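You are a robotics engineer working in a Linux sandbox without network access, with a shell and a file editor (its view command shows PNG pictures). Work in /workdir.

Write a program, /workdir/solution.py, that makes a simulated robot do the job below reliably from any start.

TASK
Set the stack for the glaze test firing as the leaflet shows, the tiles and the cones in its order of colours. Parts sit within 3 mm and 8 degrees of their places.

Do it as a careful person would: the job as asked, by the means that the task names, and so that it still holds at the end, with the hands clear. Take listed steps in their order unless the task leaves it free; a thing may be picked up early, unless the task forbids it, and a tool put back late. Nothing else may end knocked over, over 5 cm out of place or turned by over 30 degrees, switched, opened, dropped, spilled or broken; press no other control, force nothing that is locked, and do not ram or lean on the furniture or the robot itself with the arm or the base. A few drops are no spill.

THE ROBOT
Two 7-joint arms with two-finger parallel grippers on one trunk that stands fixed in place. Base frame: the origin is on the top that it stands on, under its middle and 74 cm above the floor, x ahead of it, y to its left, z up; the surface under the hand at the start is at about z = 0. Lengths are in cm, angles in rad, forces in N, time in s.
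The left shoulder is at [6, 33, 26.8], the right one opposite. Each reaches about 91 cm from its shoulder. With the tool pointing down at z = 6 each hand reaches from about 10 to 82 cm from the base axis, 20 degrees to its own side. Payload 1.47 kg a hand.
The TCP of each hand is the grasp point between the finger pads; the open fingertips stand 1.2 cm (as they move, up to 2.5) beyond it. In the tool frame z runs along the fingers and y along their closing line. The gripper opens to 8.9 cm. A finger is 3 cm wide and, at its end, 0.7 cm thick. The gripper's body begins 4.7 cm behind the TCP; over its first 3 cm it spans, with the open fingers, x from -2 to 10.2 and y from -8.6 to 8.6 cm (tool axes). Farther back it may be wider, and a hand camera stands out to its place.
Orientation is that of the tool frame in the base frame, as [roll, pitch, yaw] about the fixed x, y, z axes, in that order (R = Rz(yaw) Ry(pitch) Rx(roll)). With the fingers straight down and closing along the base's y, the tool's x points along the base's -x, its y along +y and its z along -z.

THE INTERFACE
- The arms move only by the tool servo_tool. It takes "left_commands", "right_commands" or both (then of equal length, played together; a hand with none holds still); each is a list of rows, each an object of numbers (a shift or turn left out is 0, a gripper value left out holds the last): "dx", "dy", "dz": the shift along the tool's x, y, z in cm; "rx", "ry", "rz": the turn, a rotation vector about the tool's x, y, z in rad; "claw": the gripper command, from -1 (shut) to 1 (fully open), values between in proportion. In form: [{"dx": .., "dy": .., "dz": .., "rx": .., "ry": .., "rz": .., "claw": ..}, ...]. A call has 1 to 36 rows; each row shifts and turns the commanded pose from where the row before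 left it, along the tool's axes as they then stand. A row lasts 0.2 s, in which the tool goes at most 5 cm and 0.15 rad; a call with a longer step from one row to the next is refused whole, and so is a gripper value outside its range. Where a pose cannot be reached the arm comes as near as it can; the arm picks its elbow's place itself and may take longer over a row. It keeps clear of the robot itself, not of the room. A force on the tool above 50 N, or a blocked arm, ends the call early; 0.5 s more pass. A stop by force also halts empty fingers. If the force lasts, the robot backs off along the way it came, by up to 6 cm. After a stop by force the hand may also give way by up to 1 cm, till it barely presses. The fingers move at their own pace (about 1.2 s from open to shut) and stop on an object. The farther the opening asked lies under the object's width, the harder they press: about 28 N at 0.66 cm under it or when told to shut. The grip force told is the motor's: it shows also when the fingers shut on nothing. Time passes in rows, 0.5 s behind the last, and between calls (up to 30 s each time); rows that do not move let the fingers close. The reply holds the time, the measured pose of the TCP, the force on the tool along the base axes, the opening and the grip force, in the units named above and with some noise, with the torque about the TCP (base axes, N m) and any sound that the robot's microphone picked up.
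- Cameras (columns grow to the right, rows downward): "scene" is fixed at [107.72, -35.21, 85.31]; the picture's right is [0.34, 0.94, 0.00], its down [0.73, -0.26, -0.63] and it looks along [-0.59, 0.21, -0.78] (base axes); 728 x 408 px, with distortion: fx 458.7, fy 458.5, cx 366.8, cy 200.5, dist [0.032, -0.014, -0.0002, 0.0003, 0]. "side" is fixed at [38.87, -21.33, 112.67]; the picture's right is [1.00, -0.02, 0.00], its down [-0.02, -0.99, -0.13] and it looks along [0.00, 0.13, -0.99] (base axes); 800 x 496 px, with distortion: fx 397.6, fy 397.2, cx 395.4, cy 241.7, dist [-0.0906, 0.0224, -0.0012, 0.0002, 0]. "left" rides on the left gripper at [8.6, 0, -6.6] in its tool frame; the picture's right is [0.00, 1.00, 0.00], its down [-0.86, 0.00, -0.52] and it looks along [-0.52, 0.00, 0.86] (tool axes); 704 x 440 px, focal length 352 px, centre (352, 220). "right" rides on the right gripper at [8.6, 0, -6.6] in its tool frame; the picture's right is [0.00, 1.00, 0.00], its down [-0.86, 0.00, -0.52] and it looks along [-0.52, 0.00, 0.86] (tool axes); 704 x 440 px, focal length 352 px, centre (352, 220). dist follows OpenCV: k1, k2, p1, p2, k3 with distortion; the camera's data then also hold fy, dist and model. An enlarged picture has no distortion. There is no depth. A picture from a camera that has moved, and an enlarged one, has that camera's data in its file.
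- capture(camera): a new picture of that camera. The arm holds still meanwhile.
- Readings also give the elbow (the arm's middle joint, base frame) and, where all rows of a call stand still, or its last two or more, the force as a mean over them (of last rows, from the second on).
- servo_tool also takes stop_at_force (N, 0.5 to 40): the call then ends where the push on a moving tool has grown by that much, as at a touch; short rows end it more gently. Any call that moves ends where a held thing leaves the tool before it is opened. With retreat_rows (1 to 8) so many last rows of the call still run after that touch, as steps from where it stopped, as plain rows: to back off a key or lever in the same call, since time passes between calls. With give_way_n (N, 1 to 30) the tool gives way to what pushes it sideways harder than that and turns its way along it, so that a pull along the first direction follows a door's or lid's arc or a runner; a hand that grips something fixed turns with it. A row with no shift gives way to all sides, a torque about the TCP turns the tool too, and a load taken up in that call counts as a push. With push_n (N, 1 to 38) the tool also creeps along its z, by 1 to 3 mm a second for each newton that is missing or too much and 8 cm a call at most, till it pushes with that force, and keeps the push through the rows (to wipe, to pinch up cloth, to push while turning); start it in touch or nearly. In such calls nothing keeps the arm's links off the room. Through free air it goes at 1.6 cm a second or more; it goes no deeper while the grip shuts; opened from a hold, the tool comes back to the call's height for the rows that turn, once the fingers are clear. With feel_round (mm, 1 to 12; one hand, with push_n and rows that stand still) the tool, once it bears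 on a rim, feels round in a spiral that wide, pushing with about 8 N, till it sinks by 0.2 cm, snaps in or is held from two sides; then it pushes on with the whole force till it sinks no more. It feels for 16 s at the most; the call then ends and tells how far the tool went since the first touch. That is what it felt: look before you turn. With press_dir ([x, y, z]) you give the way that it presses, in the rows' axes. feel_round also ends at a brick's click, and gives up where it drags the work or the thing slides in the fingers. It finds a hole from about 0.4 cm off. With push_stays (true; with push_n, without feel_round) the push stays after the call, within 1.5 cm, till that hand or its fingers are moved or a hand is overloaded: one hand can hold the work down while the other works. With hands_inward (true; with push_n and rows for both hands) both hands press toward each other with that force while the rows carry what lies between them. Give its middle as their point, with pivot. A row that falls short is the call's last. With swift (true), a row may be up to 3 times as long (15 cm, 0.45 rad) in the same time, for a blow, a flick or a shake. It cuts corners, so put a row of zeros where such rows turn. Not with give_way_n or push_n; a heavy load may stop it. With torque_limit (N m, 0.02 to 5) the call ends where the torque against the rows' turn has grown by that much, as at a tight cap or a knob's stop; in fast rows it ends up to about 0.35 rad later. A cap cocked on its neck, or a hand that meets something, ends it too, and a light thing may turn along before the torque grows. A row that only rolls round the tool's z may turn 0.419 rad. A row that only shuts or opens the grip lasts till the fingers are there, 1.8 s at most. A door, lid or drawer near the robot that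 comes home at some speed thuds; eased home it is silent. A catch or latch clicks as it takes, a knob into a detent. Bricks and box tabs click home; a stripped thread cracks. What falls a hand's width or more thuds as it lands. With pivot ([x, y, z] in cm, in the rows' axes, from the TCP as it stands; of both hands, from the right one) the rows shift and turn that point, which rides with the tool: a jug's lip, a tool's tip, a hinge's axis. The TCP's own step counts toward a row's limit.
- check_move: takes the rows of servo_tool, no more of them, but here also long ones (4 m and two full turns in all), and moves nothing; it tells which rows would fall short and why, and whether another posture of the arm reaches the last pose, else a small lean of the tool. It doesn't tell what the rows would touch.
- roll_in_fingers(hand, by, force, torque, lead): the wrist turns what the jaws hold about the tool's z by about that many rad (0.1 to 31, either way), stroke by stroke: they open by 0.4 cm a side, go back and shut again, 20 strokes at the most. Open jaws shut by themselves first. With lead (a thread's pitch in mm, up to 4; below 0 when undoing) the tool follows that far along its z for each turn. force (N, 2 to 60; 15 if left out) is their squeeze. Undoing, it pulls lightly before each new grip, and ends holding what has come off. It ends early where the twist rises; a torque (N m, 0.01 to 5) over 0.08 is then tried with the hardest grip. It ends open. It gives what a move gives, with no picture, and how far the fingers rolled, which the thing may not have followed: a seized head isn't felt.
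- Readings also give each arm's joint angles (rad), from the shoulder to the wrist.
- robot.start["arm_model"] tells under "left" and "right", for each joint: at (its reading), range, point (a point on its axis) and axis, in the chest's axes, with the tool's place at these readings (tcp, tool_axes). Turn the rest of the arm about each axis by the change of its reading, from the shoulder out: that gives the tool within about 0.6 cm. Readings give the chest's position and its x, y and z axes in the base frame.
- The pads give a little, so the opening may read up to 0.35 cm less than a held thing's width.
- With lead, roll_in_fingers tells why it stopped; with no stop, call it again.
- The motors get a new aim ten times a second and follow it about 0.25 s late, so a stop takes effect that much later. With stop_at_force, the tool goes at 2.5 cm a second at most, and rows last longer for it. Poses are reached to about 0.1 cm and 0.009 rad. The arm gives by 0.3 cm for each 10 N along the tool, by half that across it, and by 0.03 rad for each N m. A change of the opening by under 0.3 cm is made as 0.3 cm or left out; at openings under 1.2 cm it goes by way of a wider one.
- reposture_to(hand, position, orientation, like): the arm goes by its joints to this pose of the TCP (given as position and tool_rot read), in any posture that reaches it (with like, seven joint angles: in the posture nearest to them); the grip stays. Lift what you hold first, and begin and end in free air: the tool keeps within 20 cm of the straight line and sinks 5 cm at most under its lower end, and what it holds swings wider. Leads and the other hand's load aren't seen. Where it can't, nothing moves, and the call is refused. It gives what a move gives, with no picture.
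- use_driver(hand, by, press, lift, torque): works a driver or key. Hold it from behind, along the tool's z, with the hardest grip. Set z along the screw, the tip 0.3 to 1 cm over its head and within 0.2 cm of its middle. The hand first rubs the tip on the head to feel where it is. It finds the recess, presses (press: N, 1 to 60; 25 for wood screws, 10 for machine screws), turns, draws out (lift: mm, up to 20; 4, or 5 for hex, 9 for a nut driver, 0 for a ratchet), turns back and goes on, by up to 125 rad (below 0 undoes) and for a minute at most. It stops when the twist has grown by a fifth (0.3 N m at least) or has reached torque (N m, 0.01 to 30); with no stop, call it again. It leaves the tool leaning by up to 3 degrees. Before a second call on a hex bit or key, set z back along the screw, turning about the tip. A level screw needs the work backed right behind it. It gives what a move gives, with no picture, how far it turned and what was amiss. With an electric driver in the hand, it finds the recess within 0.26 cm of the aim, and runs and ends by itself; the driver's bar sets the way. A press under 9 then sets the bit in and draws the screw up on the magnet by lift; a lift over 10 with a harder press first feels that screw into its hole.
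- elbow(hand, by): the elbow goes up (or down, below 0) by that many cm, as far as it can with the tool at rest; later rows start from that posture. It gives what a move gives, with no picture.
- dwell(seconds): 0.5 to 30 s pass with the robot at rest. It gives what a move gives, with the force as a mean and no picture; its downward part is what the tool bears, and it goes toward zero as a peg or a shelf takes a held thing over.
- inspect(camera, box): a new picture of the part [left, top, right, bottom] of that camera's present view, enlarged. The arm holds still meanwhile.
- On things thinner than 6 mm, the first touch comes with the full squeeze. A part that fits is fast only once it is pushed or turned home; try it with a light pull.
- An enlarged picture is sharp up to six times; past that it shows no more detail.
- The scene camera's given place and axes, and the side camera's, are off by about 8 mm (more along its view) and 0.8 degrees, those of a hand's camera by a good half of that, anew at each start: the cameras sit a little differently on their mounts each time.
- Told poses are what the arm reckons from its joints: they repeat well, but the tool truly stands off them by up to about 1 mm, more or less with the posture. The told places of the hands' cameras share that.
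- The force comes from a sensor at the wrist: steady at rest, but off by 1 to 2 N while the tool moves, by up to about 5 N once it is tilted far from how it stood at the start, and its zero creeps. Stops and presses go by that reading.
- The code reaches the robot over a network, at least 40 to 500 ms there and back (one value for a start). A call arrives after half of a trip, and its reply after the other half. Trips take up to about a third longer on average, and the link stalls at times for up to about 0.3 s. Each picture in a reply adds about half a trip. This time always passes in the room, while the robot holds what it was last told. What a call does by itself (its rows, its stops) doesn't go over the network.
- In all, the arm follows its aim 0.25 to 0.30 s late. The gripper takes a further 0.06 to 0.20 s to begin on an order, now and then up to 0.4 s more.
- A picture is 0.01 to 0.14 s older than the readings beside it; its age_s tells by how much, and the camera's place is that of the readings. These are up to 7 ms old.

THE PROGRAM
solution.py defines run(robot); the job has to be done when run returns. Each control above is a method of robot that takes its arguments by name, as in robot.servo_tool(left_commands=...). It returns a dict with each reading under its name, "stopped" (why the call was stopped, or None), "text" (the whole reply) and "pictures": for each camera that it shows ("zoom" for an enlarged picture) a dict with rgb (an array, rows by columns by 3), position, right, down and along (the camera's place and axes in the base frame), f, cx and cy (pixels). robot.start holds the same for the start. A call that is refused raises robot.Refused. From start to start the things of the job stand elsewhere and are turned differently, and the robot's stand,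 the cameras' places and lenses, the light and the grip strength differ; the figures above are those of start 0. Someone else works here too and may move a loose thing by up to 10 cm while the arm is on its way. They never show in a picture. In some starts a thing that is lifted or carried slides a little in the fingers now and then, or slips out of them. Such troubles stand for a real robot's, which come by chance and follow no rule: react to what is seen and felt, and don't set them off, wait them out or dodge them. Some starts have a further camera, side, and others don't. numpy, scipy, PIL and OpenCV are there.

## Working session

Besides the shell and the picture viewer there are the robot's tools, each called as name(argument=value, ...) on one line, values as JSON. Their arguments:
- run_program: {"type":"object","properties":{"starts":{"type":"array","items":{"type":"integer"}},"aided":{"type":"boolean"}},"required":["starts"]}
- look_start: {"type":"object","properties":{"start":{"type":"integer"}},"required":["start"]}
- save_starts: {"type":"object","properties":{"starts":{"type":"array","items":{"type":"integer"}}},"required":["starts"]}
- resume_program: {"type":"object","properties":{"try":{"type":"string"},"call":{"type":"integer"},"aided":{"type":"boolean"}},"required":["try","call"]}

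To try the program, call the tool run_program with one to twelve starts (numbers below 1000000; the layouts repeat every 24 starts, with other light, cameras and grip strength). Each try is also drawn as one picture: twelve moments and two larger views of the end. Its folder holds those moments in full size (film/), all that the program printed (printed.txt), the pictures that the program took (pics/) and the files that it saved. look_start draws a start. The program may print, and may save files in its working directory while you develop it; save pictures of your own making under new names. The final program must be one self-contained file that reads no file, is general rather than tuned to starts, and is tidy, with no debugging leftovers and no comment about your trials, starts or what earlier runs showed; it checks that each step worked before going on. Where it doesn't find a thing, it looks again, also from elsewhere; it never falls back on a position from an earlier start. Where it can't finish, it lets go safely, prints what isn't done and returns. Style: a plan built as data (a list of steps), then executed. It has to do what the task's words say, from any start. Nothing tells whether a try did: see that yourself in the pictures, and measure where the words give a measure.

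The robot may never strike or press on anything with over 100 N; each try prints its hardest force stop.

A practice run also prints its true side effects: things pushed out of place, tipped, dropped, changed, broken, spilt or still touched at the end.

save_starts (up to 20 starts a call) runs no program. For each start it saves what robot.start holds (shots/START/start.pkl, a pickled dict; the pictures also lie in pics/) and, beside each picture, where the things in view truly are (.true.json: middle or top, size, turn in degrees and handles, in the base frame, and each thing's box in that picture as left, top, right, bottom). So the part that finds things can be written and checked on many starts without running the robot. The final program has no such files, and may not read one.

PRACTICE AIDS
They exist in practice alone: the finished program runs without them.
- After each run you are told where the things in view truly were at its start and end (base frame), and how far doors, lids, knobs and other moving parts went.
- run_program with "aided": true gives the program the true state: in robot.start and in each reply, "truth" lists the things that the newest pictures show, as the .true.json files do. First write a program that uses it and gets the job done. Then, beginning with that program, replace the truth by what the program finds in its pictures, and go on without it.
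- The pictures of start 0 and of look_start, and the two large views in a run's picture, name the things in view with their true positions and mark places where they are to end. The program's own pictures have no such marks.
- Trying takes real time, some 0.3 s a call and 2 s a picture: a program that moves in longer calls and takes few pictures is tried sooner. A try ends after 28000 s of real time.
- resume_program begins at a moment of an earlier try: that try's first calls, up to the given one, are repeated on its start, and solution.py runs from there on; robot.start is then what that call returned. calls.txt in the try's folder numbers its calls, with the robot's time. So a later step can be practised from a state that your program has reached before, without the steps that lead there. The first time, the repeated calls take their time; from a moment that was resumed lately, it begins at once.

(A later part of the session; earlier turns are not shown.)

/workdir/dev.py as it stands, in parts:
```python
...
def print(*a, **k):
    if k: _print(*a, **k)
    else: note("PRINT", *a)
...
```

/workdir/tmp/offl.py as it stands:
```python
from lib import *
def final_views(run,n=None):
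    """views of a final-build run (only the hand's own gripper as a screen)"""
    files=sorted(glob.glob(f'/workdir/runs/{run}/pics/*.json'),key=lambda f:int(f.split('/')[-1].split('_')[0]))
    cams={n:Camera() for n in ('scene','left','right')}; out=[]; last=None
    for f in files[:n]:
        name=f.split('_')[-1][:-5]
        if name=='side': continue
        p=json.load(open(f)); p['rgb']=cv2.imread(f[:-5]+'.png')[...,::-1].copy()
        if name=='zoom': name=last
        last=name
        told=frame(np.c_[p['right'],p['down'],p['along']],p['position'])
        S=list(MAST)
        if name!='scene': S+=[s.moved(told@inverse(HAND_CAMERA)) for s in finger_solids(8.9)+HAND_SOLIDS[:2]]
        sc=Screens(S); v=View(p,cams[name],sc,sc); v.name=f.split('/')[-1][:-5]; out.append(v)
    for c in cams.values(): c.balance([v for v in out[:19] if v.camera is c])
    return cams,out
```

run_program(starts=[180,181,182,183,184,185,186,187,188,189,190,191])

```text
start 180: the program ran to its end; ended at 979 s after 455 calls; force stops 0; side effects: none; picture: runs/036_start180/film.png
truly, at the start (base frame, cm): marked bottom shelf middle [35.2, 0.0, 0.8], turned 89.0 degrees; spigot prop middle [30.7, 38.7, 3.0], turned -128.0 degrees; prop extension middle [14.0, -4.4, 1.4], turned -172.0 degrees; spigot prop middle [19.5, 32.6, 3.0], turned -14.0 degrees; prop extension middle [24.8, 50.4, 1.4], turned 109.0 degrees; spigot prop middle [55.9, 35.0, 3.0], turned 66.0 degrees; prop extension middle [22.4, 9.0, 1.4], turned -84.0 degrees; slotted tile setter middle [19.6, 16.5, 1.0], turned -178.0 degrees; blue trial tile middle [42.9, 23.6, 3.6], turned -83.0 degrees; green trial tile middle [43.6, 17.9, 3.6], turned -83.0 degrees; red trial tile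 middle [42.2, 29.4, 3.6], turned -83.0 degrees; thin top shelf middle [36.9, -25.3, 3.3], turned -100.0 degrees; cone plaque middle [26.3, -51.6, 0.8], turned -176.0 degrees; yellow witness cone middle [12.0, -40.7, 3.0], turned 111.0 degrees; pink witness cone middle [10.7, -11.6, 3.0], turned -151.0 degrees; grey witness cone middle [21.7, -12.8, 3.0], turned 6.0 degrees
truly, at the end (base frame, cm): marked bottom shelf middle [35.2, 0.0, 0.8], turned 89.0 degrees; spigot prop middle [41.6, 8.2, 4.6], turned -115.0 degrees; prop extension middle [41.3, -8.3, 8.0], turned 157.0 degrees; spigot prop middle [29.0, 0.2, 4.6], turned 45.0 degrees; prop extension middle [41.6, 8.2, 8.0], turned 92.0 degrees; spigot prop middle [41.3, -8.3, 4.6], turned -10.0 degrees; prop extension middle [29.0, 0.2, 8.0], turned -85.0 degrees; slotted tile setter middle [35.5, -0.1, 2.6], turned 89.0 degrees; blue trial tile middle [35.4, -5.0, 5.2], turned -91.0 degrees; green trial tile middle [35.5, -0.1, 5.2], turned -91.0 degrees; red trial tile middle [35.5, 4.8, 5.2], turned -91.0 degrees; thin top shelf middle [35.1, 0.1, 9.9], turned -91.0 degrees; cone plaque middle [38.8, -2.0, 11.1], turned 90.0 degrees; yellow witness cone middle [38.8, -5.1, 13.9], turned 90.0 degrees; pink witness cone middle [38.9, -2.0, 13.9], turned 92.0 degrees; grey witness cone middle [39.3, 1.0, 13.9], turned -150.0 degrees
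setter: the right hand was stopped: stopped in row 14 (right hand): the held thing left the tool; the commanded pose is now the measured one.
The setter has slipped out of the fingers.
The stack is set as the leaflet shows it.

start 181: the program ran to its end; ended at 984 s after 484 calls; force stops 0; side effects: none; picture: runs/036_start181/film.png
truly, at the start (base frame, cm): marked bottom shelf middle [45.9, 3.8, 0.8], turned 90.0 degrees; spigot prop middle [55.7, -18.6, 3.0], turned 21.0 degrees; prop extension middle [21.3, 6.0, 1.4], turned 44.0 degrees; spigot prop middle [29.9, -18.1, 3.0], turned -158.0 degrees; prop extension middle [3.8, -7.6, 1.4], turned -103.0 degrees; spigot prop middle [13.1, -10.6, 3.0], turned 24.0 degrees; prop extension middle [19.9, -4.0, 1.4], turned -162.0 degrees; slotted tile setter middle [30.0, 11.7, 1.0], turned 77.0 degrees; blue trial tile middle [15.1, 16.3, 3.6], turned 0.0 degrees; green trial tile middle [20.9, 16.3, 3.6], turned 0.0 degrees; red trial tile middle [9.3, 16.3, 3.6], turned 0.0 degrees; thin top shelf middle [68.0, 5.7, 3.3], turned -6.0 degrees; cone plaque middle [42.2, -14.0, 0.8], turned 9.0 degrees; yellow witness cone middle [66.4, -25.2, 3.0], turned 68.0 degrees; pink witness cone middle [63.3, -19.9, 3.0], turned 81.0 degrees; grey witness cone middle [84.0, 3.5, 3.0], turned 14.0 degrees
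truly, at the end (base frame, cm): marked bottom shelf middle [45.9, 3.8, 0.8], turned 90.0 degrees; spigot prop middle [52.3, -4.4, 4.6], turned 22.0 degrees; prop extension middle [39.6, 3.9, 8.0], turned 15.0 degrees; spigot prop middle [39.6, 3.9, 4.6], turned -97.0 degrees; prop extension middle [52.0, 12.2, 8.0], turned -164.0 degrees; spigot prop middle [52.0, 12.1, 4.6], turned 100.0 degrees; prop extension middle [52.3, -4.3, 8.0], turned 108.0 degrees; slotted tile setter middle [46.1, 3.9, 2.6], turned 90.0 degrees; blue trial tile middle [46.2, -1.0, 5.2], turned 90.0 degrees; green trial tile middle [46.1, 3.9, 5.2], turned 90.0 degrees; red trial tile middle [46.1, 8.9, 5.2], turned 90.0 degrees; thin top shelf middle [45.9, 3.8, 9.9], turned 90.0 degrees; cone plaque middle [49.5, 1.8, 11.1], turned 90.0 degrees; yellow witness cone middle [49.5, -1.4, 13.9], turned 90.0 degrees; pink witness cone middle [49.5, 1.8, 13.9], turned 91.0 degrees; grey witness cone middle [50.0, 5.2, 13.9], turned -31.0 degrees
The stack is set as the leaflet shows it.

start 182: the program ran to its end; ended at 892 s after 463 calls; force stops 0; side effects: none; picture: runs/036_start182/film.png
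truly, at the start (base frame, cm): marked bottom shelf middle [57.7, -7.7, 0.8], turned -77.0 degrees; spigot prop middle [41.4, -11.3, 3.0], turned 109.0 degrees; prop extension middle [51.5, 15.7, 1.4], turned -152.0 degrees; spigot prop middle [30.1, 6.2, 3.0], turned 90.0 degrees; prop extension middle [35.2, 22.1, 1.4], turned -67.0 degrees; spigot prop middle [21.3, -9.7, 3.0], turned -119.0 degrees; prop extension middle [26.9, -0.5, 1.4], turned 74.0 degrees; slotted tile setter middle [19.7, 22.7, 1.0], turned 106.0 degrees; blue trial tile middle [35.5, 14.5, 3.6], turned 0.0 degrees; green trial tile middle [41.3, 14.5, 3.6], turned 0.0 degrees; red trial tile middle [29.7, 14.5, 3.6], turned 0.0 degrees; thin top shelf middle [88.9, 7.9, 3.3], turned -5.0 degrees; cone plaque middle [61.3, 16.0, 0.8], turned 143.0 degrees; yellow witness cone middle [86.1, -19.4, 3.0], turned 56.0 degrees; pink witness cone middle [71.3, -21.2, 3.0], turned -90.0 degrees; grey witness cone middle [72.3, 5.4, 3.0], turned -118.0 degrees
truly, at the end (base frame, cm): marked bottom shelf middle [57.7, -7.7, 0.8], turned -77.0 degrees; spigot prop middle [63.7, -6.3, 4.6], turned 108.0 degrees; prop extension middle [63.8, -6.3, 8.0], turned -169.0 degrees; spigot prop middle [49.9, -0.9, 4.6], turned 72.0 degrees; prop extension middle [53.5, -17.1, 8.0], turned -145.0 degrees; spigot prop middle [53.5, -17.1, 4.6], turned -122.0 degrees; prop extension middle [49.9, -0.9, 8.0], turned 42.0 degrees; slotted tile setter middle [57.5, -7.8, 2.6], turned -78.0 degrees; blue trial tile middle [56.4, -3.0, 5.2], turned -78.0 degrees; green trial tile middle [57.5, -7.8, 5.2], turned -78.0 degrees; red trial tile middle [58.6, -12.6, 5.2], turned -78.0 degrees; thin top shelf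 middle [57.7, -7.7, 9.9], turned -77.0 degrees; cone plaque middle [53.8, -6.5, 11.1], turned -78.0 degrees; yellow witness cone middle [52.7, -3.3, 13.9], turned 41.0 degrees; pink witness cone middle [53.8, -6.5, 13.9], turned -77.0 degrees; grey witness cone middle [54.1, -9.9, 13.9], turned 162.0 degrees
The stack is set as the leaflet shows it.

start 183: the program ran to its end; ended at 945 s after 516 calls; force stops 0; side effects: none; picture: runs/036_start183/film.png
truly, at the start (base frame, cm): marked bottom shelf middle [33.8, 1.4, 0.8], turned 178.0 degrees; spigot prop middle [24.1, 16.0, 3.0], turned 129.0 degrees; prop extension middle [32.9, 48.7, 1.4], turned -155.0 degrees; spigot prop middle [30.7, 29.8, 3.0], turned 96.0 degrees; prop extension middle [15.5, 9.1, 1.4], turned -113.0 degrees; spigot prop middle [23.8, 30.9, 3.0], turned 85.0 degrees; prop extension middle [56.0, 19.7, 1.4], turned -158.0 degrees; slotted tile setter middle [37.6, 25.9, 1.0], turned -84.0 degrees; blue trial tile middle [45.7, 22.4, 3.6], turned -95.0 degrees; green trial tile middle [45.3, 16.6, 3.6], turned -95.0 degrees; red trial tile middle [46.2, 28.1, 3.6], turned -95.0 degrees; thin top shelf middle [35.3, -22.5, 3.3], turned -93.0 degrees; cone plaque middle [5.9, -14.3, 0.8], turned 128.0 degrees; yellow witness cone middle [16.1, -39.1, 3.0], turned 69.0 degrees; pink witness cone middle [18.1, -24.5, 3.0], turned -123.0 degrees; grey witness cone middle [24.4, -46.4, 3.0], turned -92.0 degrees
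truly, at the end (base frame, cm): marked bottom shelf middle [33.8, 1.4, 0.8], turned 178.0 degrees; spigot prop middle [33.6, -4.7, 4.6], turned 172.0 degrees; prop extension middle [25.7, 7.9, 8.0], turned 173.0 degrees; spigot prop middle [42.2, 7.4, 4.6], turned 140.0 degrees; spigot prop middle [25.7, 7.9, 4.6], turned 113.0 degrees; prop extension middle [42.3, 7.4, 8.0], turned 170.0 degrees; slotted tile setter middle [33.8, 1.7, 2.6], turned -1.0 degrees; blue trial tile middle [38.8, 1.5, 5.2], turned 178.0 degrees; green trial tile middle [33.8, 1.7, 5.2], turned 178.0 degrees; red trial tile middle [28.9, 1.8, 5.2], turned 179.0 degrees; thin top shelf middle [33.9, 1.3, 9.9], turned -2.0 degrees; cone plaque middle [35.9, 4.9, 11.1], turned 179.0 degrees; yellow witness cone middle [39.1, 4.9, 13.9], turned 179.0 degrees; pink witness cone middle [35.7, 5.3, 13.9], turned 59.0 degrees; grey witness cone middle [32.9, 5.4, 13.9], turned -61.0 degrees; trial cup middle [31.7, -1.5, 13.0], turned -42.0 degrees
yellow cone: the yellow cone does not go down.
The stack is set as the leaflet shows it.

start 184: the program ran to its end; ended at 956 s after 506 calls; force stops 0; side effects: none; picture: runs/036_start184/film.png
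truly, at the start (base frame, cm): marked bottom shelf middle [60.8, -0.6, 0.8], turned 1.0 degrees; spigot prop middle [40.5, -9.7, 3.0], turned -176.0 degrees; prop extension middle [55.5, -13.9, 1.4], turned 100.0 degrees; spigot prop middle [25.6, -15.2, 3.0], turned 11.0 degrees; prop extension middle [50.1, -19.9, 1.4], turned -56.0 degrees; spigot prop middle [20.6, 3.2, 3.0], turned -139.0 degrees; prop extension middle [42.6, -17.0, 1.4], turned -126.0 degrees; slotted tile setter middle [40.6, -3.3, 1.0], turned 1.0 degrees; blue trial tile middle [40.0, 13.6, 3.6], turned 2.0 degrees; green trial tile middle [45.8, 13.8, 3.6], turned 2.0 degrees; red trial tile middle [34.2, 13.3, 3.6], turned 2.0 degrees; thin top shelf middle [88.0, 4.8, 3.3], turned 1.0 degrees; cone plaque middle [65.3, 12.5, 0.8], turned 6.0 degrees; yellow witness cone middle [76.3, -20.4, 3.0], turned -41.0 degrees; pink witness cone middle [89.1, -16.9, 3.0], turned 52.0 degrees; grey witness cone middle [56.5, -20.7, 3.0], turned 91.0 degrees
truly, at the end (base frame, cm): marked bottom shelf middle [60.8, -0.6, 0.8], turned 1.0 degrees; spigot prop middle [60.8, 5.6, 4.6], turned -130.0 degrees; prop extension middle [60.8, 5.6, 8.0], turned 116.0 degrees; spigot prop middle [52.6, -6.9, 4.6], turned 26.0 degrees; prop extension middle [52.6, -6.9, 8.0], turned -40.0 degrees; spigot prop middle [69.2, -6.6, 4.6], turned 146.0 degrees; prop extension middle [69.1, -6.7, 8.0], turned 163.0 degrees; slotted tile setter middle [60.8, -0.8, 2.6], turned 1.0 degrees; blue trial tile middle [55.8, -0.8, 5.2], turned 1.0 degrees; green trial tile middle [60.8, -0.8, 5.2], turned 1.0 degrees; red trial tile middle [65.7, -0.7, 5.2], turned 1.0 degrees; thin top shelf middle [60.9, -0.7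, 9.9], turned 1.0 degrees; cone plaque middle [58.9, -4.3, 11.1], turned 2.0 degrees; yellow witness cone middle [55.7, -4.4, 13.9], turned 2.0 degrees; pink witness cone middle [58.6, -4.8, 13.9], turned 122.0 degrees; grey witness cone middle [61.9, -4.6, 13.9], turned 122.0 degrees
The stack is set as the leaflet shows it.

start 185: the program ran to its end; ended at 1007 s after 457 calls; force stops 0; side effects: none; picture: runs/036_start185/film.png
truly, at the start (base frame, cm): marked bottom shelf middle [34.2, -3.4, 0.8], turned -175.0 degrees; spigot prop middle [15.6, -14.0, 3.0], turned -15.0 degrees; prop extension middle [51.3, 35.6, 1.4], turned 160.0 degrees; spigot prop middle [20.1, 19.7, 3.0], turned -105.0 degrees; prop extension middle [19.4, 11.5, 1.4], turned -112.0 degrees; spigot prop middle [26.6, 40.5, 3.0], turned -160.0 degrees; prop extension middle [31.3, 29.8, 1.4], turned 91.0 degrees; slotted tile setter middle [38.1, 20.3, 1.0], turned -77.0 degrees; blue trial tile middle [46.3, 17.9, 3.6], turned -86.0 degrees; green trial tile middle [46.7, 12.1, 3.6], turned -86.0 degrees; red trial tile middle [45.9, 23.7, 3.6], turned -86.0 degrees; thin top shelf middle [37.5, -31.5, 3.3], turned -90.0 degrees; cone plaque middle [32.8, -52.3, 0.8], turned -156.0 degrees; yellow witness cone middle [4.8, -17.1, 3.0], turned 105.0 degrees; pink witness cone middle [32.7, -16.6, 3.0], turned 106.0 degrees; grey witness cone middle [22.4, -21.5, 3.0], turned -174.0 degrees
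truly, at the end (base frame, cm): marked bottom shelf middle [34.2, -3.4, 0.8], turned -175.0 degrees; spigot prop middle [34.8, -9.6, 4.6], turned -9.0 degrees; prop extension middle [25.2, 1.9, 8.0], turned 139.0 degrees; spigot prop middle [41.9, 3.6, 4.6], turned -55.0 degrees; prop extension middle [34.9, -9.6, 8.0], turned -92.0 degrees; spigot prop middle [25.3, 1.9, 4.6], turned -139.0 degrees; prop extension middle [42.0, 3.5, 8.0], turned 135.0 degrees; slotted tile setter middle [34.2, -3.2, 2.6], turned 5.0 degrees; blue trial tile middle [39.0, -2.7, 5.2], turned -174.0 degrees; green trial tile middle [34.1, -3.1, 5.2], turned -175.0 degrees; red trial tile middle [29.3, -3.7, 5.2], turned -174.0 degrees; thin top shelf middle [34.2, -3.3, 9.9], turned 6.0 degrees; cone plaque middle [35.8, 0.4, 11.1], turned -174.0 degrees; yellow witness cone middle [39.1, 1.2, 13.9], turned -54.0 degrees; pink witness cone middle [35.9, 0.5, 13.9], turned -174.0 degrees; grey witness cone middle [32.5, 0.1, 13.9], turned -174.0 degrees
The stack is set as the leaflet shows it.

start 186: the program ran to its end; ended at 965 s after 524 calls; force stops 0; side effects: none; picture: runs/036_start186/film.png
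truly, at the start (base frame, cm): marked bottom shelf middle [52.8, 4.2, 0.8], turned 4.0 degrees; spigot prop middle [34.8, -19.4, 3.0], turned 56.0 degrees; prop extension middle [9.3, 9.8, 1.4], turned -153.0 degrees; spigot prop middle [7.7, -8.4, 3.0], turned -153.0 degrees; prop extension middle [19.1, -4.0, 1.4], turned -46.0 degrees; spigot prop middle [25.2, 25.1, 3.0], turned 56.0 degrees; prop extension middle [16.1, -16.9, 1.4], turned 13.0 degrees; slotted tile setter middle [26.0, 4.7, 1.0], turned 18.0 degrees; blue trial tile middle [26.4, 13.6, 3.6], turned -7.0 degrees; green trial tile middle [32.2, 12.8, 3.6], turned -7.0 degrees; red trial tile middle [20.7, 14.3, 3.6], turned -7.0 degrees; thin top shelf middle [77.5, 9.1, 3.3], turned -4.0 degrees; cone plaque middle [67.6, -18.8, 0.8], turned -46.0 degrees; yellow witness cone middle [71.5, -30.0, 3.0], turned -175.0 degrees; pink witness cone middle [88.4, -14.0, 3.0], turned 161.0 degrees; grey witness cone middle [72.6, -7.5, 3.0], turned 35.0 degrees
truly, at the end (base frame, cm): marked bottom shelf middle [52.8, 4.2, 0.8], turned 4.0 degrees; spigot prop middle [45.1, -2.6, 4.6], turned 75.0 degrees; prop extension middle [61.7, -1.3, 8.0], turned 77.0 degrees; spigot prop middle [61.7, -1.3, 4.6], turned -29.0 degrees; prop extension middle [52.5, 10.4, 8.0], turned -101.0 degrees; spigot prop middle [52.5, 10.4, 4.6], turned 15.0 degrees; prop extension middle [45.1, -2.6, 8.0], turned -72.0 degrees; slotted tile setter middle [52.9, 4.1, 2.6], turned 4.0 degrees; blue trial tile middle [48.0, 3.7, 5.2], turned 4.0 degrees; green trial tile middle [52.9, 4.1, 5.2], turned 5.0 degrees; red trial tile middle [57.7, 4.4, 5.2], turned 4.0 degrees; thin top shelf middle [52.8, 4.2, 9.9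], turned 5.0 degrees; cone plaque middle [51.2, 0.5, 11.1], turned 4.0 degrees; yellow witness cone middle [48.2, -0.2, 13.9], turned -116.0 degrees; pink witness cone middle [51.0, 0.0, 13.9], turned 125.0 degrees; grey witness cone middle [54.4, 0.7, 13.9], turned 5.0 degrees
The stack is set as the leaflet shows it.

start 187: the program ran to its end; ended at 979 s after 461 calls; force stops 0; side effects: none; picture: runs/036_start187/film.png
truly, at the start (base frame, cm): marked bottom shelf middle [49.2, 7.3, 0.8], turned 0.0 degrees; spigot prop middle [30.9, 0.6, 3.0], turned 104.0 degrees; prop extension middle [17.1, -2.8, 1.4], turned -8.0 degrees; spigot prop middle [22.3, 31.7, 3.0], turned -6.0 degrees; prop extension middle [2.7, -11.4, 1.4], turned 179.0 degrees; spigot prop middle [17.5, -8.0, 3.0], turned 79.0 degrees; prop extension middle [28.2, 22.9, 1.4], turned 76.0 degrees; slotted tile setter middle [17.0, 5.5, 1.0], turned 162.0 degrees; blue trial tile middle [24.5, 15.3, 3.6], turned -1.0 degrees; green trial tile middle [30.3, 15.2, 3.6], turned -1.0 degrees; red trial tile middle [18.7, 15.5, 3.6], turned -1.0 degrees; thin top shelf middle [79.1, 7.1, 3.3], turned -17.0 degrees; cone plaque middle [64.4, -25.0, 0.8], turned -57.0 degrees; yellow witness cone middle [64.6, -3.8, 3.0], turned -92.0 degrees; pink witness cone middle [53.3, -19.1, 3.0], turned -173.0 degrees; grey witness cone middle [68.8, -12.8, 3.0], turned 81.0 degrees
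truly, at the end (base frame, cm): marked bottom shelf middle [49.2, 7.3, 0.8], turned 0.0 degrees; spigot prop middle [49.2, 13.4, 4.6], turned 133.0 degrees; prop extension middle [41.0, 1.1, 8.0], turned -52.0 degrees; spigot prop middle [57.6, 1.0, 4.6], turned -36.0 degrees; prop extension middle [57.5, 0.9, 8.0], turned 29.0 degrees; spigot prop middle [41.0, 1.1, 4.6], turned 109.0 degrees; prop extension middle [49.2, 13.3, 8.0], turned 60.0 degrees; slotted tile setter middle [49.2, 6.9, 2.6], turned 180.0 degrees; blue trial tile middle [44.3, 7.0, 5.2], turned 0.0 degrees; green trial tile middle [49.2, 7.0, 5.2], turned 0.0 degrees; red trial tile middle [54.1, 7.0, 5.2], turned 0.0 degrees; thin top shelf middle [49.2, 7.2, 9.9], turned 180.0 degrees; cone plaque middle [47.1, 3.6, 11.1], turned 0.0 degrees; yellow witness cone middle [44.2, 3.3, 13.9], turned -120.0 degrees; pink witness cone middle [47.4, 3.2, 13.9], turned -120.0 degrees; grey witness cone middle [50.1, 3.3, 13.9], turned 120.0 degrees
The stack is set as the leaflet shows it.

start 188: the program ran to its end; ended at 1153 s after 532 calls; force stops 0; side effects: none; picture: runs/036_start188/film.png
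truly, at the start (base frame, cm): marked bottom shelf middle [30.4, 9.0, 0.8], turned -92.0 degrees; spigot prop middle [14.2, -0.2, 3.0], turned -168.0 degrees; prop extension middle [39.3, 48.7, 1.4], turned 17.0 degrees; spigot prop middle [46.2, 2.2, 3.0], turned -50.0 degrees; prop extension middle [43.9, 32.6, 1.4], turned 0.0 degrees; spigot prop middle [13.4, 43.0, 3.0], turned 40.0 degrees; prop extension middle [17.2, 30.8, 1.4], turned -172.0 degrees; slotted tile setter middle [26.3, 49.3, 1.0], turned -61.0 degrees; blue trial tile middle [36.7, 33.4, 3.6], turned -85.0 degrees; green trial tile middle [37.2, 27.7, 3.6], turned -85.0 degrees; red trial tile middle [36.2, 39.2, 3.6], turned -85.0 degrees; thin top shelf middle [38.6, -22.4, 3.3], turned -87.0 degrees; cone plaque middle [37.7, -38.2, 0.8], turned 161.0 degrees; yellow witness cone middle [22.9, -43.4, 3.0], turned 117.0 degrees; pink witness cone middle [32.3, -5.0, 3.0], turned 13.0 degrees; grey witness cone middle [18.2, -23.4, 3.0], turned 96.0 degrees
truly, at the end (base frame, cm): marked bottom shelf middle [30.4, 9.0, 0.8], turned -92.0 degrees; spigot prop middle [24.6, 17.7, 4.6], turned 144.0 degrees; spigot prop middle [36.7, 8.7, 4.6], turned -67.0 degrees; prop extension middle [36.7, 8.7, 8.0], turned -32.0 degrees; prop extension middle [24.6, 17.6, 8.0], turned -159.0 degrees; slotted tile setter middle [30.3, 9.1, 2.6], turned -92.0 degrees; blue trial tile middle [30.5, 13.9, 5.2], turned -92.0 degrees; green trial tile middle [30.3, 9.1, 5.2], turned -92.0 degrees; red trial tile middle [30.1, 4.1, 5.2], turned -92.0 degrees; thin top shelf middle [30.5, 9.0, 9.9], turned -93.0 degrees; cone plaque middle [27.0, 11.2, 11.1], turned -93.0 degrees; yellow witness cone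 middle [26.8, 14.2, 13.9], turned 147.0 degrees; pink witness cone middle [26.6, 11.3, 13.9], turned 27.0 degrees; grey witness cone middle [26.4, 7.7, 13.9], turned 146.0 degrees; trial cup middle [33.5, 6.9, 13.0], turned -176.0 degrees
The stack is set as the leaflet shows it.

start 189: the program ran to its end; ended at 904 s after 490 calls; force stops 0; side effects: none; picture: runs/036_start189/film.png
truly, at the start (base frame, cm): marked bottom shelf middle [40.0, 0.5, 0.8], turned 0.0 degrees; spigot prop middle [39.5, -14.4, 3.0], turned 48.0 degrees; prop extension middle [14.8, -4.1, 1.4], turned 153.0 degrees; spigot prop middle [30.5, -25.0, 3.0], turned 52.0 degrees; prop extension middle [-3.9, -11.1, 1.4], turned 76.0 degrees; spigot prop middle [24.8, -0.7, 3.0], turned 13.0 degrees; prop extension middle [4.2, -8.4, 1.4], turned 138.0 degrees; slotted tile setter middle [2.3, -19.8, 1.0], turned 8.0 degrees; blue trial tile middle [14.2, 10.9, 3.6], turned 8.0 degrees; green trial tile middle [20.0, 11.7, 3.6], turned 8.0 degrees; red trial tile middle [8.5, 10.0, 3.6], turned 8.0 degrees; thin top shelf middle [67.8, 7.6, 3.3], turned -17.0 degrees; cone plaque middle [47.1, -27.2, 0.8], turned -75.0 degrees; yellow witness cone middle [34.9, -12.1, 3.0], turned -2.0 degrees; pink witness cone middle [49.7, 15.5, 3.0], turned 80.0 degrees; grey witness cone middle [82.6, 5.0, 3.0], turned -16.0 degrees
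truly, at the end (base frame, cm): marked bottom shelf middle [40.0, 0.5, 0.8], turned 0.0 degrees; spigot prop middle [31.7, -5.8, 4.6], turned 63.0 degrees; prop extension middle [40.1, 6.7, 8.0], turned 108.0 degrees; spigot prop middle [48.4, -5.8, 4.6], turned 96.0 degrees; prop extension middle [48.4, -5.7, 8.0], turned -7.0 degrees; spigot prop middle [40.1, 6.7, 4.6], turned -17.0 degrees; prop extension middle [31.7, -5.7, 8.0], turned 78.0 degrees; slotted tile setter middle [40.0, 0.3, 2.6], turned 180.0 degrees; blue trial tile middle [35.1, 0.3, 5.2], turned 0.0 degrees; green trial tile middle [40.1, 0.3, 5.2], turned 0.0 degrees; red trial tile middle [44.9, 0.3, 5.2], turned 0.0 degrees; thin top shelf middle [40.1, 0.6, 9.9], turned 180.0 degrees; cone plaque middle [38.0, -3.0, 11.1], turned 0.0 degrees; yellow witness cone middle [34.9, -3.1, 13.9], turned 0.0 degrees; pink witness cone middle [37.7, -3.5, 13.9], turned 120.0 degrees; grey witness cone middle [41.2, -3.1, 13.9], turned 0.0 degrees
The stack is set as the leaflet shows it.

start 190: the program ran to its end; ended at 896 s after 404 calls; force stops 0; side effects: none; picture: runs/036_start190/film.png
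truly, at the start (base frame, cm): marked bottom shelf middle [34.6, 9.4, 0.8], turned -93.0 degrees; spigot prop middle [20.9, 13.4, 3.0], turned 1.0 degrees; prop extension middle [16.2, 38.2, 1.4], turned 178.0 degrees; spigot prop middle [27.9, 32.4, 3.0], turned -149.0 degrees; prop extension middle [20.2, 22.3, 1.4], turned -74.0 degrees; spigot prop middle [33.2, 51.3, 3.0], turned 147.0 degrees; prop extension middle [41.1, 48.6, 1.4], turned 81.0 degrees; slotted tile setter middle [36.4, 33.0, 1.0], turned -110.0 degrees; blue trial tile middle [48.6, 32.5, 3.6], turned -92.0 degrees; green trial tile middle [48.4, 26.7, 3.6], turned -92.0 degrees; red trial tile middle [48.8, 38.3, 3.6], turned -92.0 degrees; thin top shelf middle [38.2, -16.6, 3.3], turned -105.0 degrees; cone plaque middle [46.9, -31.2, 0.8], turned 60.0 degrees; yellow witness cone middle [9.6, -20.2, 3.0], turned -45.0 degrees; pink witness cone middle [22.5, -1.0, 3.0], turned -84.0 degrees; grey witness cone middle [15.5, -9.2, 3.0], turned -54.0 degrees
truly, at the end (base frame, cm): marked bottom shelf middle [34.6, 9.4, 0.8], turned -93.0 degrees; spigot prop middle [40.9, 9.1, 4.6], turned -18.0 degrees; prop extension middle [28.9, 18.1, 8.0], turned -155.0 degrees; spigot prop middle [28.9, 18.1, 4.6], turned -138.0 degrees; prop extension middle [40.9, 9.2, 8.0], turned 12.0 degrees; spigot prop middle [28.0, 1.6, 4.6], turned 84.0 degrees; prop extension middle [28.0, 1.6, 8.0], turned 18.0 degrees; slotted tile setter middle [34.4, 9.5, 2.6], turned -93.0 degrees; blue trial tile middle [34.8, 14.3, 5.2], turned -93.0 degrees; green trial tile middle [34.5, 9.5, 5.2], turned -94.0 degrees; red trial tile middle [34.1, 4.6, 5.2], turned -94.0 degrees; thin top shelf middle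 [34.7, 9.3, 9.9], turned -93.0 degrees; cone plaque middle [31.3, 11.5, 11.1], turned -93.0 degrees; yellow witness cone middle [31.4, 14.7, 13.9], turned -93.0 degrees; pink witness cone middle [30.9, 11.4, 13.9], turned 147.0 degrees; grey witness cone middle [30.7, 8.5, 13.9], turned 27.0 degrees
The stack is set as the leaflet shows it.

start 191: the program ran to its end; ended at 1142 s after 513 calls; force stops 0; side effects: none; picture: runs/036_start191/film.png
truly, at the start (base frame, cm): marked bottom shelf middle [37.2, -21.0, 0.8], turned -46.0 degrees; spigot prop middle [19.0, -26.7, 3.0], turned 70.0 degrees; prop extension middle [9.1, -6.8, 1.4], turned -41.0 degrees; spigot prop middle [2.8, 12.5, 3.0], turned 108.0 degrees; prop extension middle [2.0, -12.0, 1.4], turned -118.0 degrees; spigot prop middle [15.6, -15.9, 3.0], turned -58.0 degrees; prop extension middle [29.8, 18.7, 1.4], turned 156.0 degrees; slotted tile setter middle [19.1, -6.4, 1.0], turned -42.0 degrees; blue trial tile middle [22.8, 0.9, 3.6], turned -57.0 degrees; green trial tile middle [25.9, -4.0, 3.6], turned -57.0 degrees; red trial tile middle [19.7, 5.8, 3.6], turned -57.0 degrees; thin top shelf middle [60.6, -35.3, 3.3], turned -43.0 degrees; cone plaque middle [72.1, -48.0, 0.8], turned 36.0 degrees; yellow witness cone middle [40.7, -39.6, 3.0], turned -75.0 degrees; pink witness cone middle [33.1, -34.7, 3.0], turned -46.0 degrees; grey witness cone middle [42.3, -55.7, 3.0], turned 29.0 degrees
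truly, at the end (base frame, cm): marked bottom shelf middle [37.2, -21.0, 0.8], turned -46.0 degrees; spigot prop middle [41.8, -16.7, 4.6], turned 0.0 degrees; prop extension middle [41.8, -16.7, 8.0], turned -27.0 degrees; spigot prop middle [38.7, -31.3, 4.6], turned -163.0 degrees; prop extension middle [27.1, -19.4, 8.0], turned -135.0 degrees; spigot prop middle [27.1, -19.4, 4.6], turned -74.0 degrees; prop extension middle [38.8, -31.3, 8.0], turned 110.0 degrees; slotted tile setter middle [37.2, -21.2, 2.6], turned -45.0 degrees; blue trial tile middle [33.8, -17.7, 5.2], turned -45.0 degrees; green trial tile middle [37.1, -21.2, 5.2], turned 135.0 degrees; red trial tile middle [40.6, -24.7, 5.2], turned -45.0 degrees; thin top shelf middle [37.4, -20.9, 9.9], turned -46.0 degrees; cone plaque middle [33.4, -22.1, 11.1], turned -45.0 degrees; yellow witness cone middle [31.0, -19.8, 13.9], turned -45.0 degrees; pink witness cone middle [33.2, -22.6, 13.9], turned -165.0 degrees; grey witness cone middle [35.2, -24.5, 13.9], turned 75.0 degrees
The stack is set as the leaflet shows it.
```

```bash
cd /workdir && cd tmp && cat > enderr.py <<'EOF'
import numpy as np
def R(d): a=np.radians(d); return np.array([[np.cos(a),-np.sin(a)],[np.sin(a),np.cos(a)]])
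def wrap(a,p): return (a+p/2)%p-p/2
def report(s,B,props,exts,setter,tiles,top,plq,cones,cup=None):
    loc=lambda p:R(-B[2])@(np.array(p[:2])-B[:2]); e={}; t={}
    D=np.array([(0,6.2),(-8.3,-6.2),(8.3,-6.2)])
    e['props']=max(np.linalg.norm(D-loc(p),axis=1).min() for p in props); e['exts']=max(np.linalg.norm(D-loc(p),axis=1).min() for p in exts)
    e['setter']=np.linalg.norm(loc(setter)-(0,-.2)); e['tiles']=max(np.linalg.norm(loc(p)-(x,-.2)) for p,x in zip(tiles,(-4.9,0,4.9)))
    e['top']=np.linalg.norm(loc(top)); e['plaque']=np.linalg.norm(loc(plq)-(-2,-3.6))
    e['cones']=max(np.linalg.norm(loc(p)-R(p[2]-B[2])@(0,.26)-(-2+x,-3.87)) for p,x in zip(cones,(-3.2,0,3.2)))
    if cup: e['cup']=np.linalg.norm(loc(cup)-(2,3))
    turn=max([abs(wrap(p[2]-B[2],180)) for p in (setter,*tiles,top)]+[abs(wrap(plq[2]-B[2],360))]+[abs(wrap(p[2]-B[2],120)) for p in cones])
    print(s,' '.join(f'{k} {v:.2f}' for k,v in e.items()),'| worst %.2f turn %d'%(max(e.values()),turn))
EOF
cat > end36.py <<'EOF'
from enderr import *
report(180,(35.2,0,89),[(41.6,8.2),(29,.2),(41.3,-8.3)],[(41.3,-8.3),(41.6,8.2),(29,.2)],(35.5,-.1,89),[(35.4,-5,-91),(35.5,-.1,-91),(35.5,4.8,-91)],(35.1,.1,-91),(38.8,-2,90),[(38.8,-5.1,90),(38.9,-2,92),(39.3,1,-150)])
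report(181,(45.9,3.8,90),[(52.3,-4.4),(39.6,3.9),(52,12.1)],[(39.6,3.9),(52,12.2),(52.3,-4.3)],(46.1,3.9,90),[(46.2,-1,90),(46.1,3.9,90),(46.1,8.9,90)],(45.9,3.8,90),(49.5,1.8,90),[(49.5,-1.4,90),(49.5,1.8,91),(50,5.2,-31)])
report(182,(57.7,-7.7,-77),[(63.7,-6.3),(49.9,-.9),(53.5,-17.1)],[(63.8,-6.3),(53.5,-17.1),(49.9,-.9)],(57.5,-7.8,-78),[(56.4,-3,-78),(57.5,-7.8,-78),(58.6,-12.6,-78)],(57.7,-7.7,-77),(53.8,-6.5,-78),[(52.7,-3.3,41),(53.8,-6.5,-77),(54.1,-9.9,162)])
report(183,(33.8,1.4,178),[(33.6,-4.7),(42.2,7.4),(25.7,7.9)],[(25.7,7.9),(42.3,7.4)],(33.8,1.7,-1),[(38.8,1.5,178),(33.8,1.7,178),(28.9,1.8,179)],(33.9,1.3,-2),(35.9,4.9,179),[(39.1,4.9,179),(35.7,5.3,59),(32.9,5.4,-61)],(31.7,-1.5))
report(184,(60.8,-.6,1),[(60.8,5.6),(52.6,-6.9),(69.2,-6.6)],[(60.8,5.6),(52.6,-6.9),(69.1,-6.7)],(60.8,-.8,1),[(55.8,-.8,1),(60.8,-.8,1),(65.7,-.7,1)],(60.9,-.7,1),(58.9,-4.3,2),[(55.7,-4.4,2),(58.6,-4.8,122),(61.9,-4.6,122)])
report(185,(34.2,-3.4,-175),[(34.8,-9.6),(41.9,3.6),(25.3,1.9)],[(25.2,1.9),(34.9,-9.6),(42,3.5)],(34.2,-3.2,5),[(39,-2.7,-174),(34.1,-3.1,-175),(29.3,-3.7,-174)],(34.2,-3.3,6),(35.8,.4,-174),[(39.1,1.2,-54),(35.9,.5,-174),(32.5,.1,-174)])
report(186,(52.8,4.2,4),[(45.1,-2.6),(61.7,-1.3),(52.5,10.4)],[(61.7,-1.3),(52.5,10.4),(45.1,-2.6)],(52.9,4.1,4),[(48,3.7,4),(52.9,4.1,5),(57.7,4.4,4)],(52.8,4.2,5),(51.2,.5,4),[(48.2,-.2,-116),(51,0,125),(54.4,.7,5)])
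report(187,(49.2,7.3,0),[(49.2,13.4),(57.6,1),(41,1.1)],[(41,1.1),(57.5,.9),(49.2,13.3)],(49.2,6.9,180),[(44.3,7,0),(49.2,7,0),(54.1,7,0)],(49.2,7.2,180),(47.1,3.6,0),[(44.2,3.3,-120),(47.4,3.2,-120),(50.1,3.3,120)])
report(188,(30.4,9,-92),[(24.6,17.7),(36.7,8.7)],[(36.7,8.7),(24.6,17.6)],(30.3,9.1,-92),[(30.5,13.9,-92),(30.3,9.1,-92),(30.1,4.1,-92)],(30.5,9,-93),(27,11.2,-93),[(26.8,14.2,147),(26.6,11.3,27),(26.4,7.7,146)],(33.5,6.9))
report(189,(40,.5,0),[(31.7,-5.8),(48.4,-5.8),(40.1,6.7)],[(40.1,6.7),(48.4,-5.7),(31.7,-5.7)],(40,.3,180),[(35.1,.3,0),(40.1,.3,0),(44.9,.3,0)],(40.1,.6,180),(38,-3,0),[(34.9,-3.1,0),(37.7,-3.5,120),(41.2,-3.1,0)])
report(190,(34.6,9.4,-93),[(40.9,9.1),(28.9,18.1),(28,1.6)],[(28.9,18.1),(40.9,9.2),(28,1.6)],(34.4,9.5,-93),[(34.8,14.3,-93),(34.5,9.5,-94),(34.1,4.6,-94)],(34.7,9.3,-93),(31.3,11.5,-93),[(31.4,14.7,-93),(30.9,11.4,147),(30.7,8.5,27)])
report(191,(37.2,-21,-46),[(41.8,-16.7),(38.7,-31.3),(27.1,-19.4)],[(41.8,-16.7),(27.1,-19.4),(38.8,-31.3)],(37.2,-21.2,-45),[(33.8,-17.7,-45),(37.1,-21.2,135),(40.6,-24.7,-45)],(37.4,-20.9,-46),(33.4,-22.1,-45),[(31,-19.8,-45),(33.2,-22.6,-165),(35.2,-24.5,75)])
EOF
python end36.py; export OMP_NUM_THREADS=1; (python endm.py 036_start180 036_start181 036_start182 036_start183 036_start184 036_start185 > e1.txt 2>&1 &) ; python endm.py 036_start186 036_start187 036_start188 036_start189 036_start190 036_start191 > e2.txt 2>&1; sleep 8; cat e1.txt e2.txt | sed 's/ s0\.[0-9]*//g'
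```

```text
180 props 0.12 exts 0.12 setter 0.14 tiles 0.14 top 0.14 plaque 0.07 cones 0.19 | worst 0.19 turn 3
181 props 0.22 exts 0.28 setter 0.10 tiles 0.20 top 0.00 plaque 0.00 cones 0.10 | worst 0.28 turn 1
182 props 0.15 exts 0.15 setter 0.06 tiles 0.08 top 0.00 plaque 0.08 cones 0.11 | worst 0.15 turn 2
183 props 0.15 exts 0.09 setter 0.10 tiles 0.12 top 0.14 plaque 0.04 cones 0.08 cup 0.03 | worst 0.15 turn 1
184 props 0.11 exts 0.12 setter 0.00 tiles 0.13 top 0.14 plaque 0.08 cones 0.16 | worst 0.16 turn 1
185 props 0.18 exts 0.24 setter 0.02 tiles 0.13 top 0.10 plaque 0.09 cones 0.21 | worst 0.24 turn 1
186 props 0.22 exts 0.22 setter 0.13 tiles 0.13 top 0.00 plaque 0.15 cones 0.16 | worst 0.22 turn 1
187 props 0.14 exts 0.20 setter 0.20 tiles 0.10 top 0.10 plaque 0.14 cones 0.10 | worst 0.20 turn 0
188 props 0.22 exts 0.14 setter 0.14 tiles 0.14 top 0.10 plaque 0.15 cones 0.24 cup 0.17 | worst 0.24 turn 2
189 props 0.14 exts 0.10 setter 0.00 tiles 0.10 top 0.14 plaque 0.10 cones 0.10 | worst 0.14 turn 0
190 props 0.17 exts 0.17 setter 0.09 tiles 0.14 top 0.14 plaque 0.21 cones 0.20 | worst 0.21 turn 1
191 props 0.20 exts 0.30 setter 0.16 tiles 0.17 top 0.22 plaque 0.18 cones 0.20 | worst 0.30 turn 1
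['498_left', '500_left', '502_left', '505_right'] then 0
036_start180 cal0.95 bs0.92/713 top  (+0.06,+0.07) 0.10 -0.0d | plaq (+0.07,-0.06) 0.09 +0.9d | yell (+0.07,-0.12) 0.14 +0.4d | pink (+0.07,-0.09) 0.11 +2.1d | grey (+0.04,-0.06) 0.07 +0.9d | cup (+0.03,-0.06) 0.07 -0.0d
['528_right', '530_right', '532_right', '534_right'] then 0
036_start181 cal0.93 bs0.91/594 top  (-0.00,+0.02) 0.02 +0.1d | plaq (-0.03,+0.01) 0.03 -0.6d | yell (-0.06,+0.01) 0.06 -0.8d | pink (-0.03,-0.02) 0.04 +0.1d | grey (-0.07,-0.09) 0.11 -1.4d | cup (+0.06,-0.09) 0.11 -0.0d
['506_right', '508_right', '510_right', '512_right'] then 0
036_start182 cal0.95 bs0.97/607 top  (-0.04,+0.06) 0.07 +0.1d | plaq (-0.03,+0.03) 0.04 -0.1d | yell (-0.03,+0.07) 0.07 -1.5d | pink (-0.01,+0.05) 0.05 +0.2d | grey (-0.01,+0.04) 0.04 -1.1d | cup (-0.04,+0.01) 0.04 -0.0d
['558_left', '562_right', '564_right', '566_left'] then 0
036_start183 cal0.96 bs0.89/892 top  (-0.04,+0.03) 0.06 -0.0d | plaq (-0.05,+0.06) 0.08 +0.4d | yell (-0.02,+0.00) 0.02 +0.5d | pink (-0.08,+0.03) 0.08 +0.4d | grey (-0.03,+0.04) 0.05 +0.0d | cup (-0.03,-0.06) 0.07 -0.0d
['550_left', '552_left', '554_left', '556_left'] then 0
036_start184 cal0.96 bs0.84/714 top  (+0.07,-0.10) 0.13 -0.2d | plaq (+0.01,-0.10) 0.10 +0.8d | yell (+0.04,-0.10) 0.11 +0.3d | pink (-0.03,-0.15) 0.15 +0.4d | grey (+0.08,-0.07) 0.10 +0.2d | cup (+0.02,-0.12) 0.12 +0.0d
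['501_left', '503_left', '505_left', '507_left'] then 0
036_start185 cal0.95 bs0.94/605 top  (-0.06,-0.04) 0.08 +0.1d | plaq (+0.01,+0.04) 0.04 +0.4d | yell (+0.09,-0.03) 0.09 +0.9d | pink (-0.08,-0.02) 0.08 +1.1d | grey (+0.06,+0.01) 0.06 -0.0d | cup (-0.09,+0.02) 0.09 -0.0d
['541_left', '543_left', '546_left', '564_left'] then 3
036_start186 cal0.95 bs0.96/540 top  (-0.02,-0.07) 0.07 +0.4d | plaq (+0.14,-0.09) 0.17 +0.1d | yell (+0.04,-0.13) 0.14 +1.2d | pink (+0.10,-0.13) 0.16 +0.6d | grey (+0.15,-0.08) 0.17 -0.8d | cup (-0.01,+0.16) 0.16 -0.0d
['502_right', '505_left', '507_left', '509_left'] then 0
036_start187 cal0.96 bs0.93/483 top  (-0.06,-0.07) 0.10 -0.2d | plaq (-0.08,-0.03) 0.08 +0.3d | yell (-0.04,-0.05) 0.06 +0.0d | pink (+0.02,-0.15) 0.15 -0.2d | grey (-0.02,+0.01) 0.02 -0.8d | cup (+0.01,-0.15) 0.15 +0.0d
['561_right', '563_right', '566_left', '569_left'] then 4
036_start188 cal0.96 bs0.89/567 top  (+0.06,+0.06) 0.09 -0.2d | plaq (+0.00,+0.10) 0.10 -1.1d | yell (-0.08,+0.13) 0.15 -0.0d | pink (+0.08,+0.06) 0.10 -0.7d | grey (+0.04,+0.05) 0.07 -1.4d | cup (+0.21,-0.09) 0.23 +0.0d
['521_right', '523_left', '525_left', '527_right'] then 4
036_start189 cal0.96 bs0.87/735 top  (+0.08,+0.06) 0.10 -0.2d | plaq (+0.00,+0.09) 0.09 -0.1d | yell (+0.09,+0.06) 0.11 -1.0d | pink (-0.03,+0.06) 0.07 -0.7d | grey (-0.04,+0.06) 0.07 +0.3d | cup (-0.15,-0.03) 0.15 +0.0d
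['442_left', '446_right', '449_left', '452_left'] then 0
036_start190 cal0.95 bs0.89/735 top  (+0.07,+0.09) 0.12 -0.0d | plaq (+0.06,+0.13) 0.15 +0.3d | yell (+0.16,+0.05) 0.17 +0.2d | pink (+0.05,+0.10) 0.11 +0.7d | grey (+0.13,+0.14) 0.19 +1.0d | cup (+0.02,-0.03) 0.04 +0.0d
['559_left', '561_left', '563_left', '565_left'] then 0
036_start191 cal0.93 bs0.97/604 top  (+0.03,+0.11) 0.11 -0.1d | plaq (+0.04,+0.04) 0.05 +0.6d | yell (-0.04,-0.02) 0.04 +0.4d | pink (+0.06,+0.00) 0.06 +0.3d | grey (+0.08,+0.08) 0.11 +0.3d | cup (+0.01,-0.04) 0.04 -0.0d
```

```bash
cd /workdir && python - <<'EOF'
import cv2,numpy as np,glob
ims=[]
for r in sorted(glob.glob('runs/036_*')):
    im=cv2.imread(sorted(glob.glob(r+'/film/*.png'))[-1]); im=cv2.resize(im,(520,292),interpolation=cv2.INTER_AREA)
    cv2.putText(im,r[-3:],(5,280),0,.8,(0,255,255),2); ims.append(im)
cv2.imwrite('tmp/b.png',np.vstack([np.hstack(ims[i:i+3]) for i in range(0,12,3)]))
EOF
```

```text
(no output)
```

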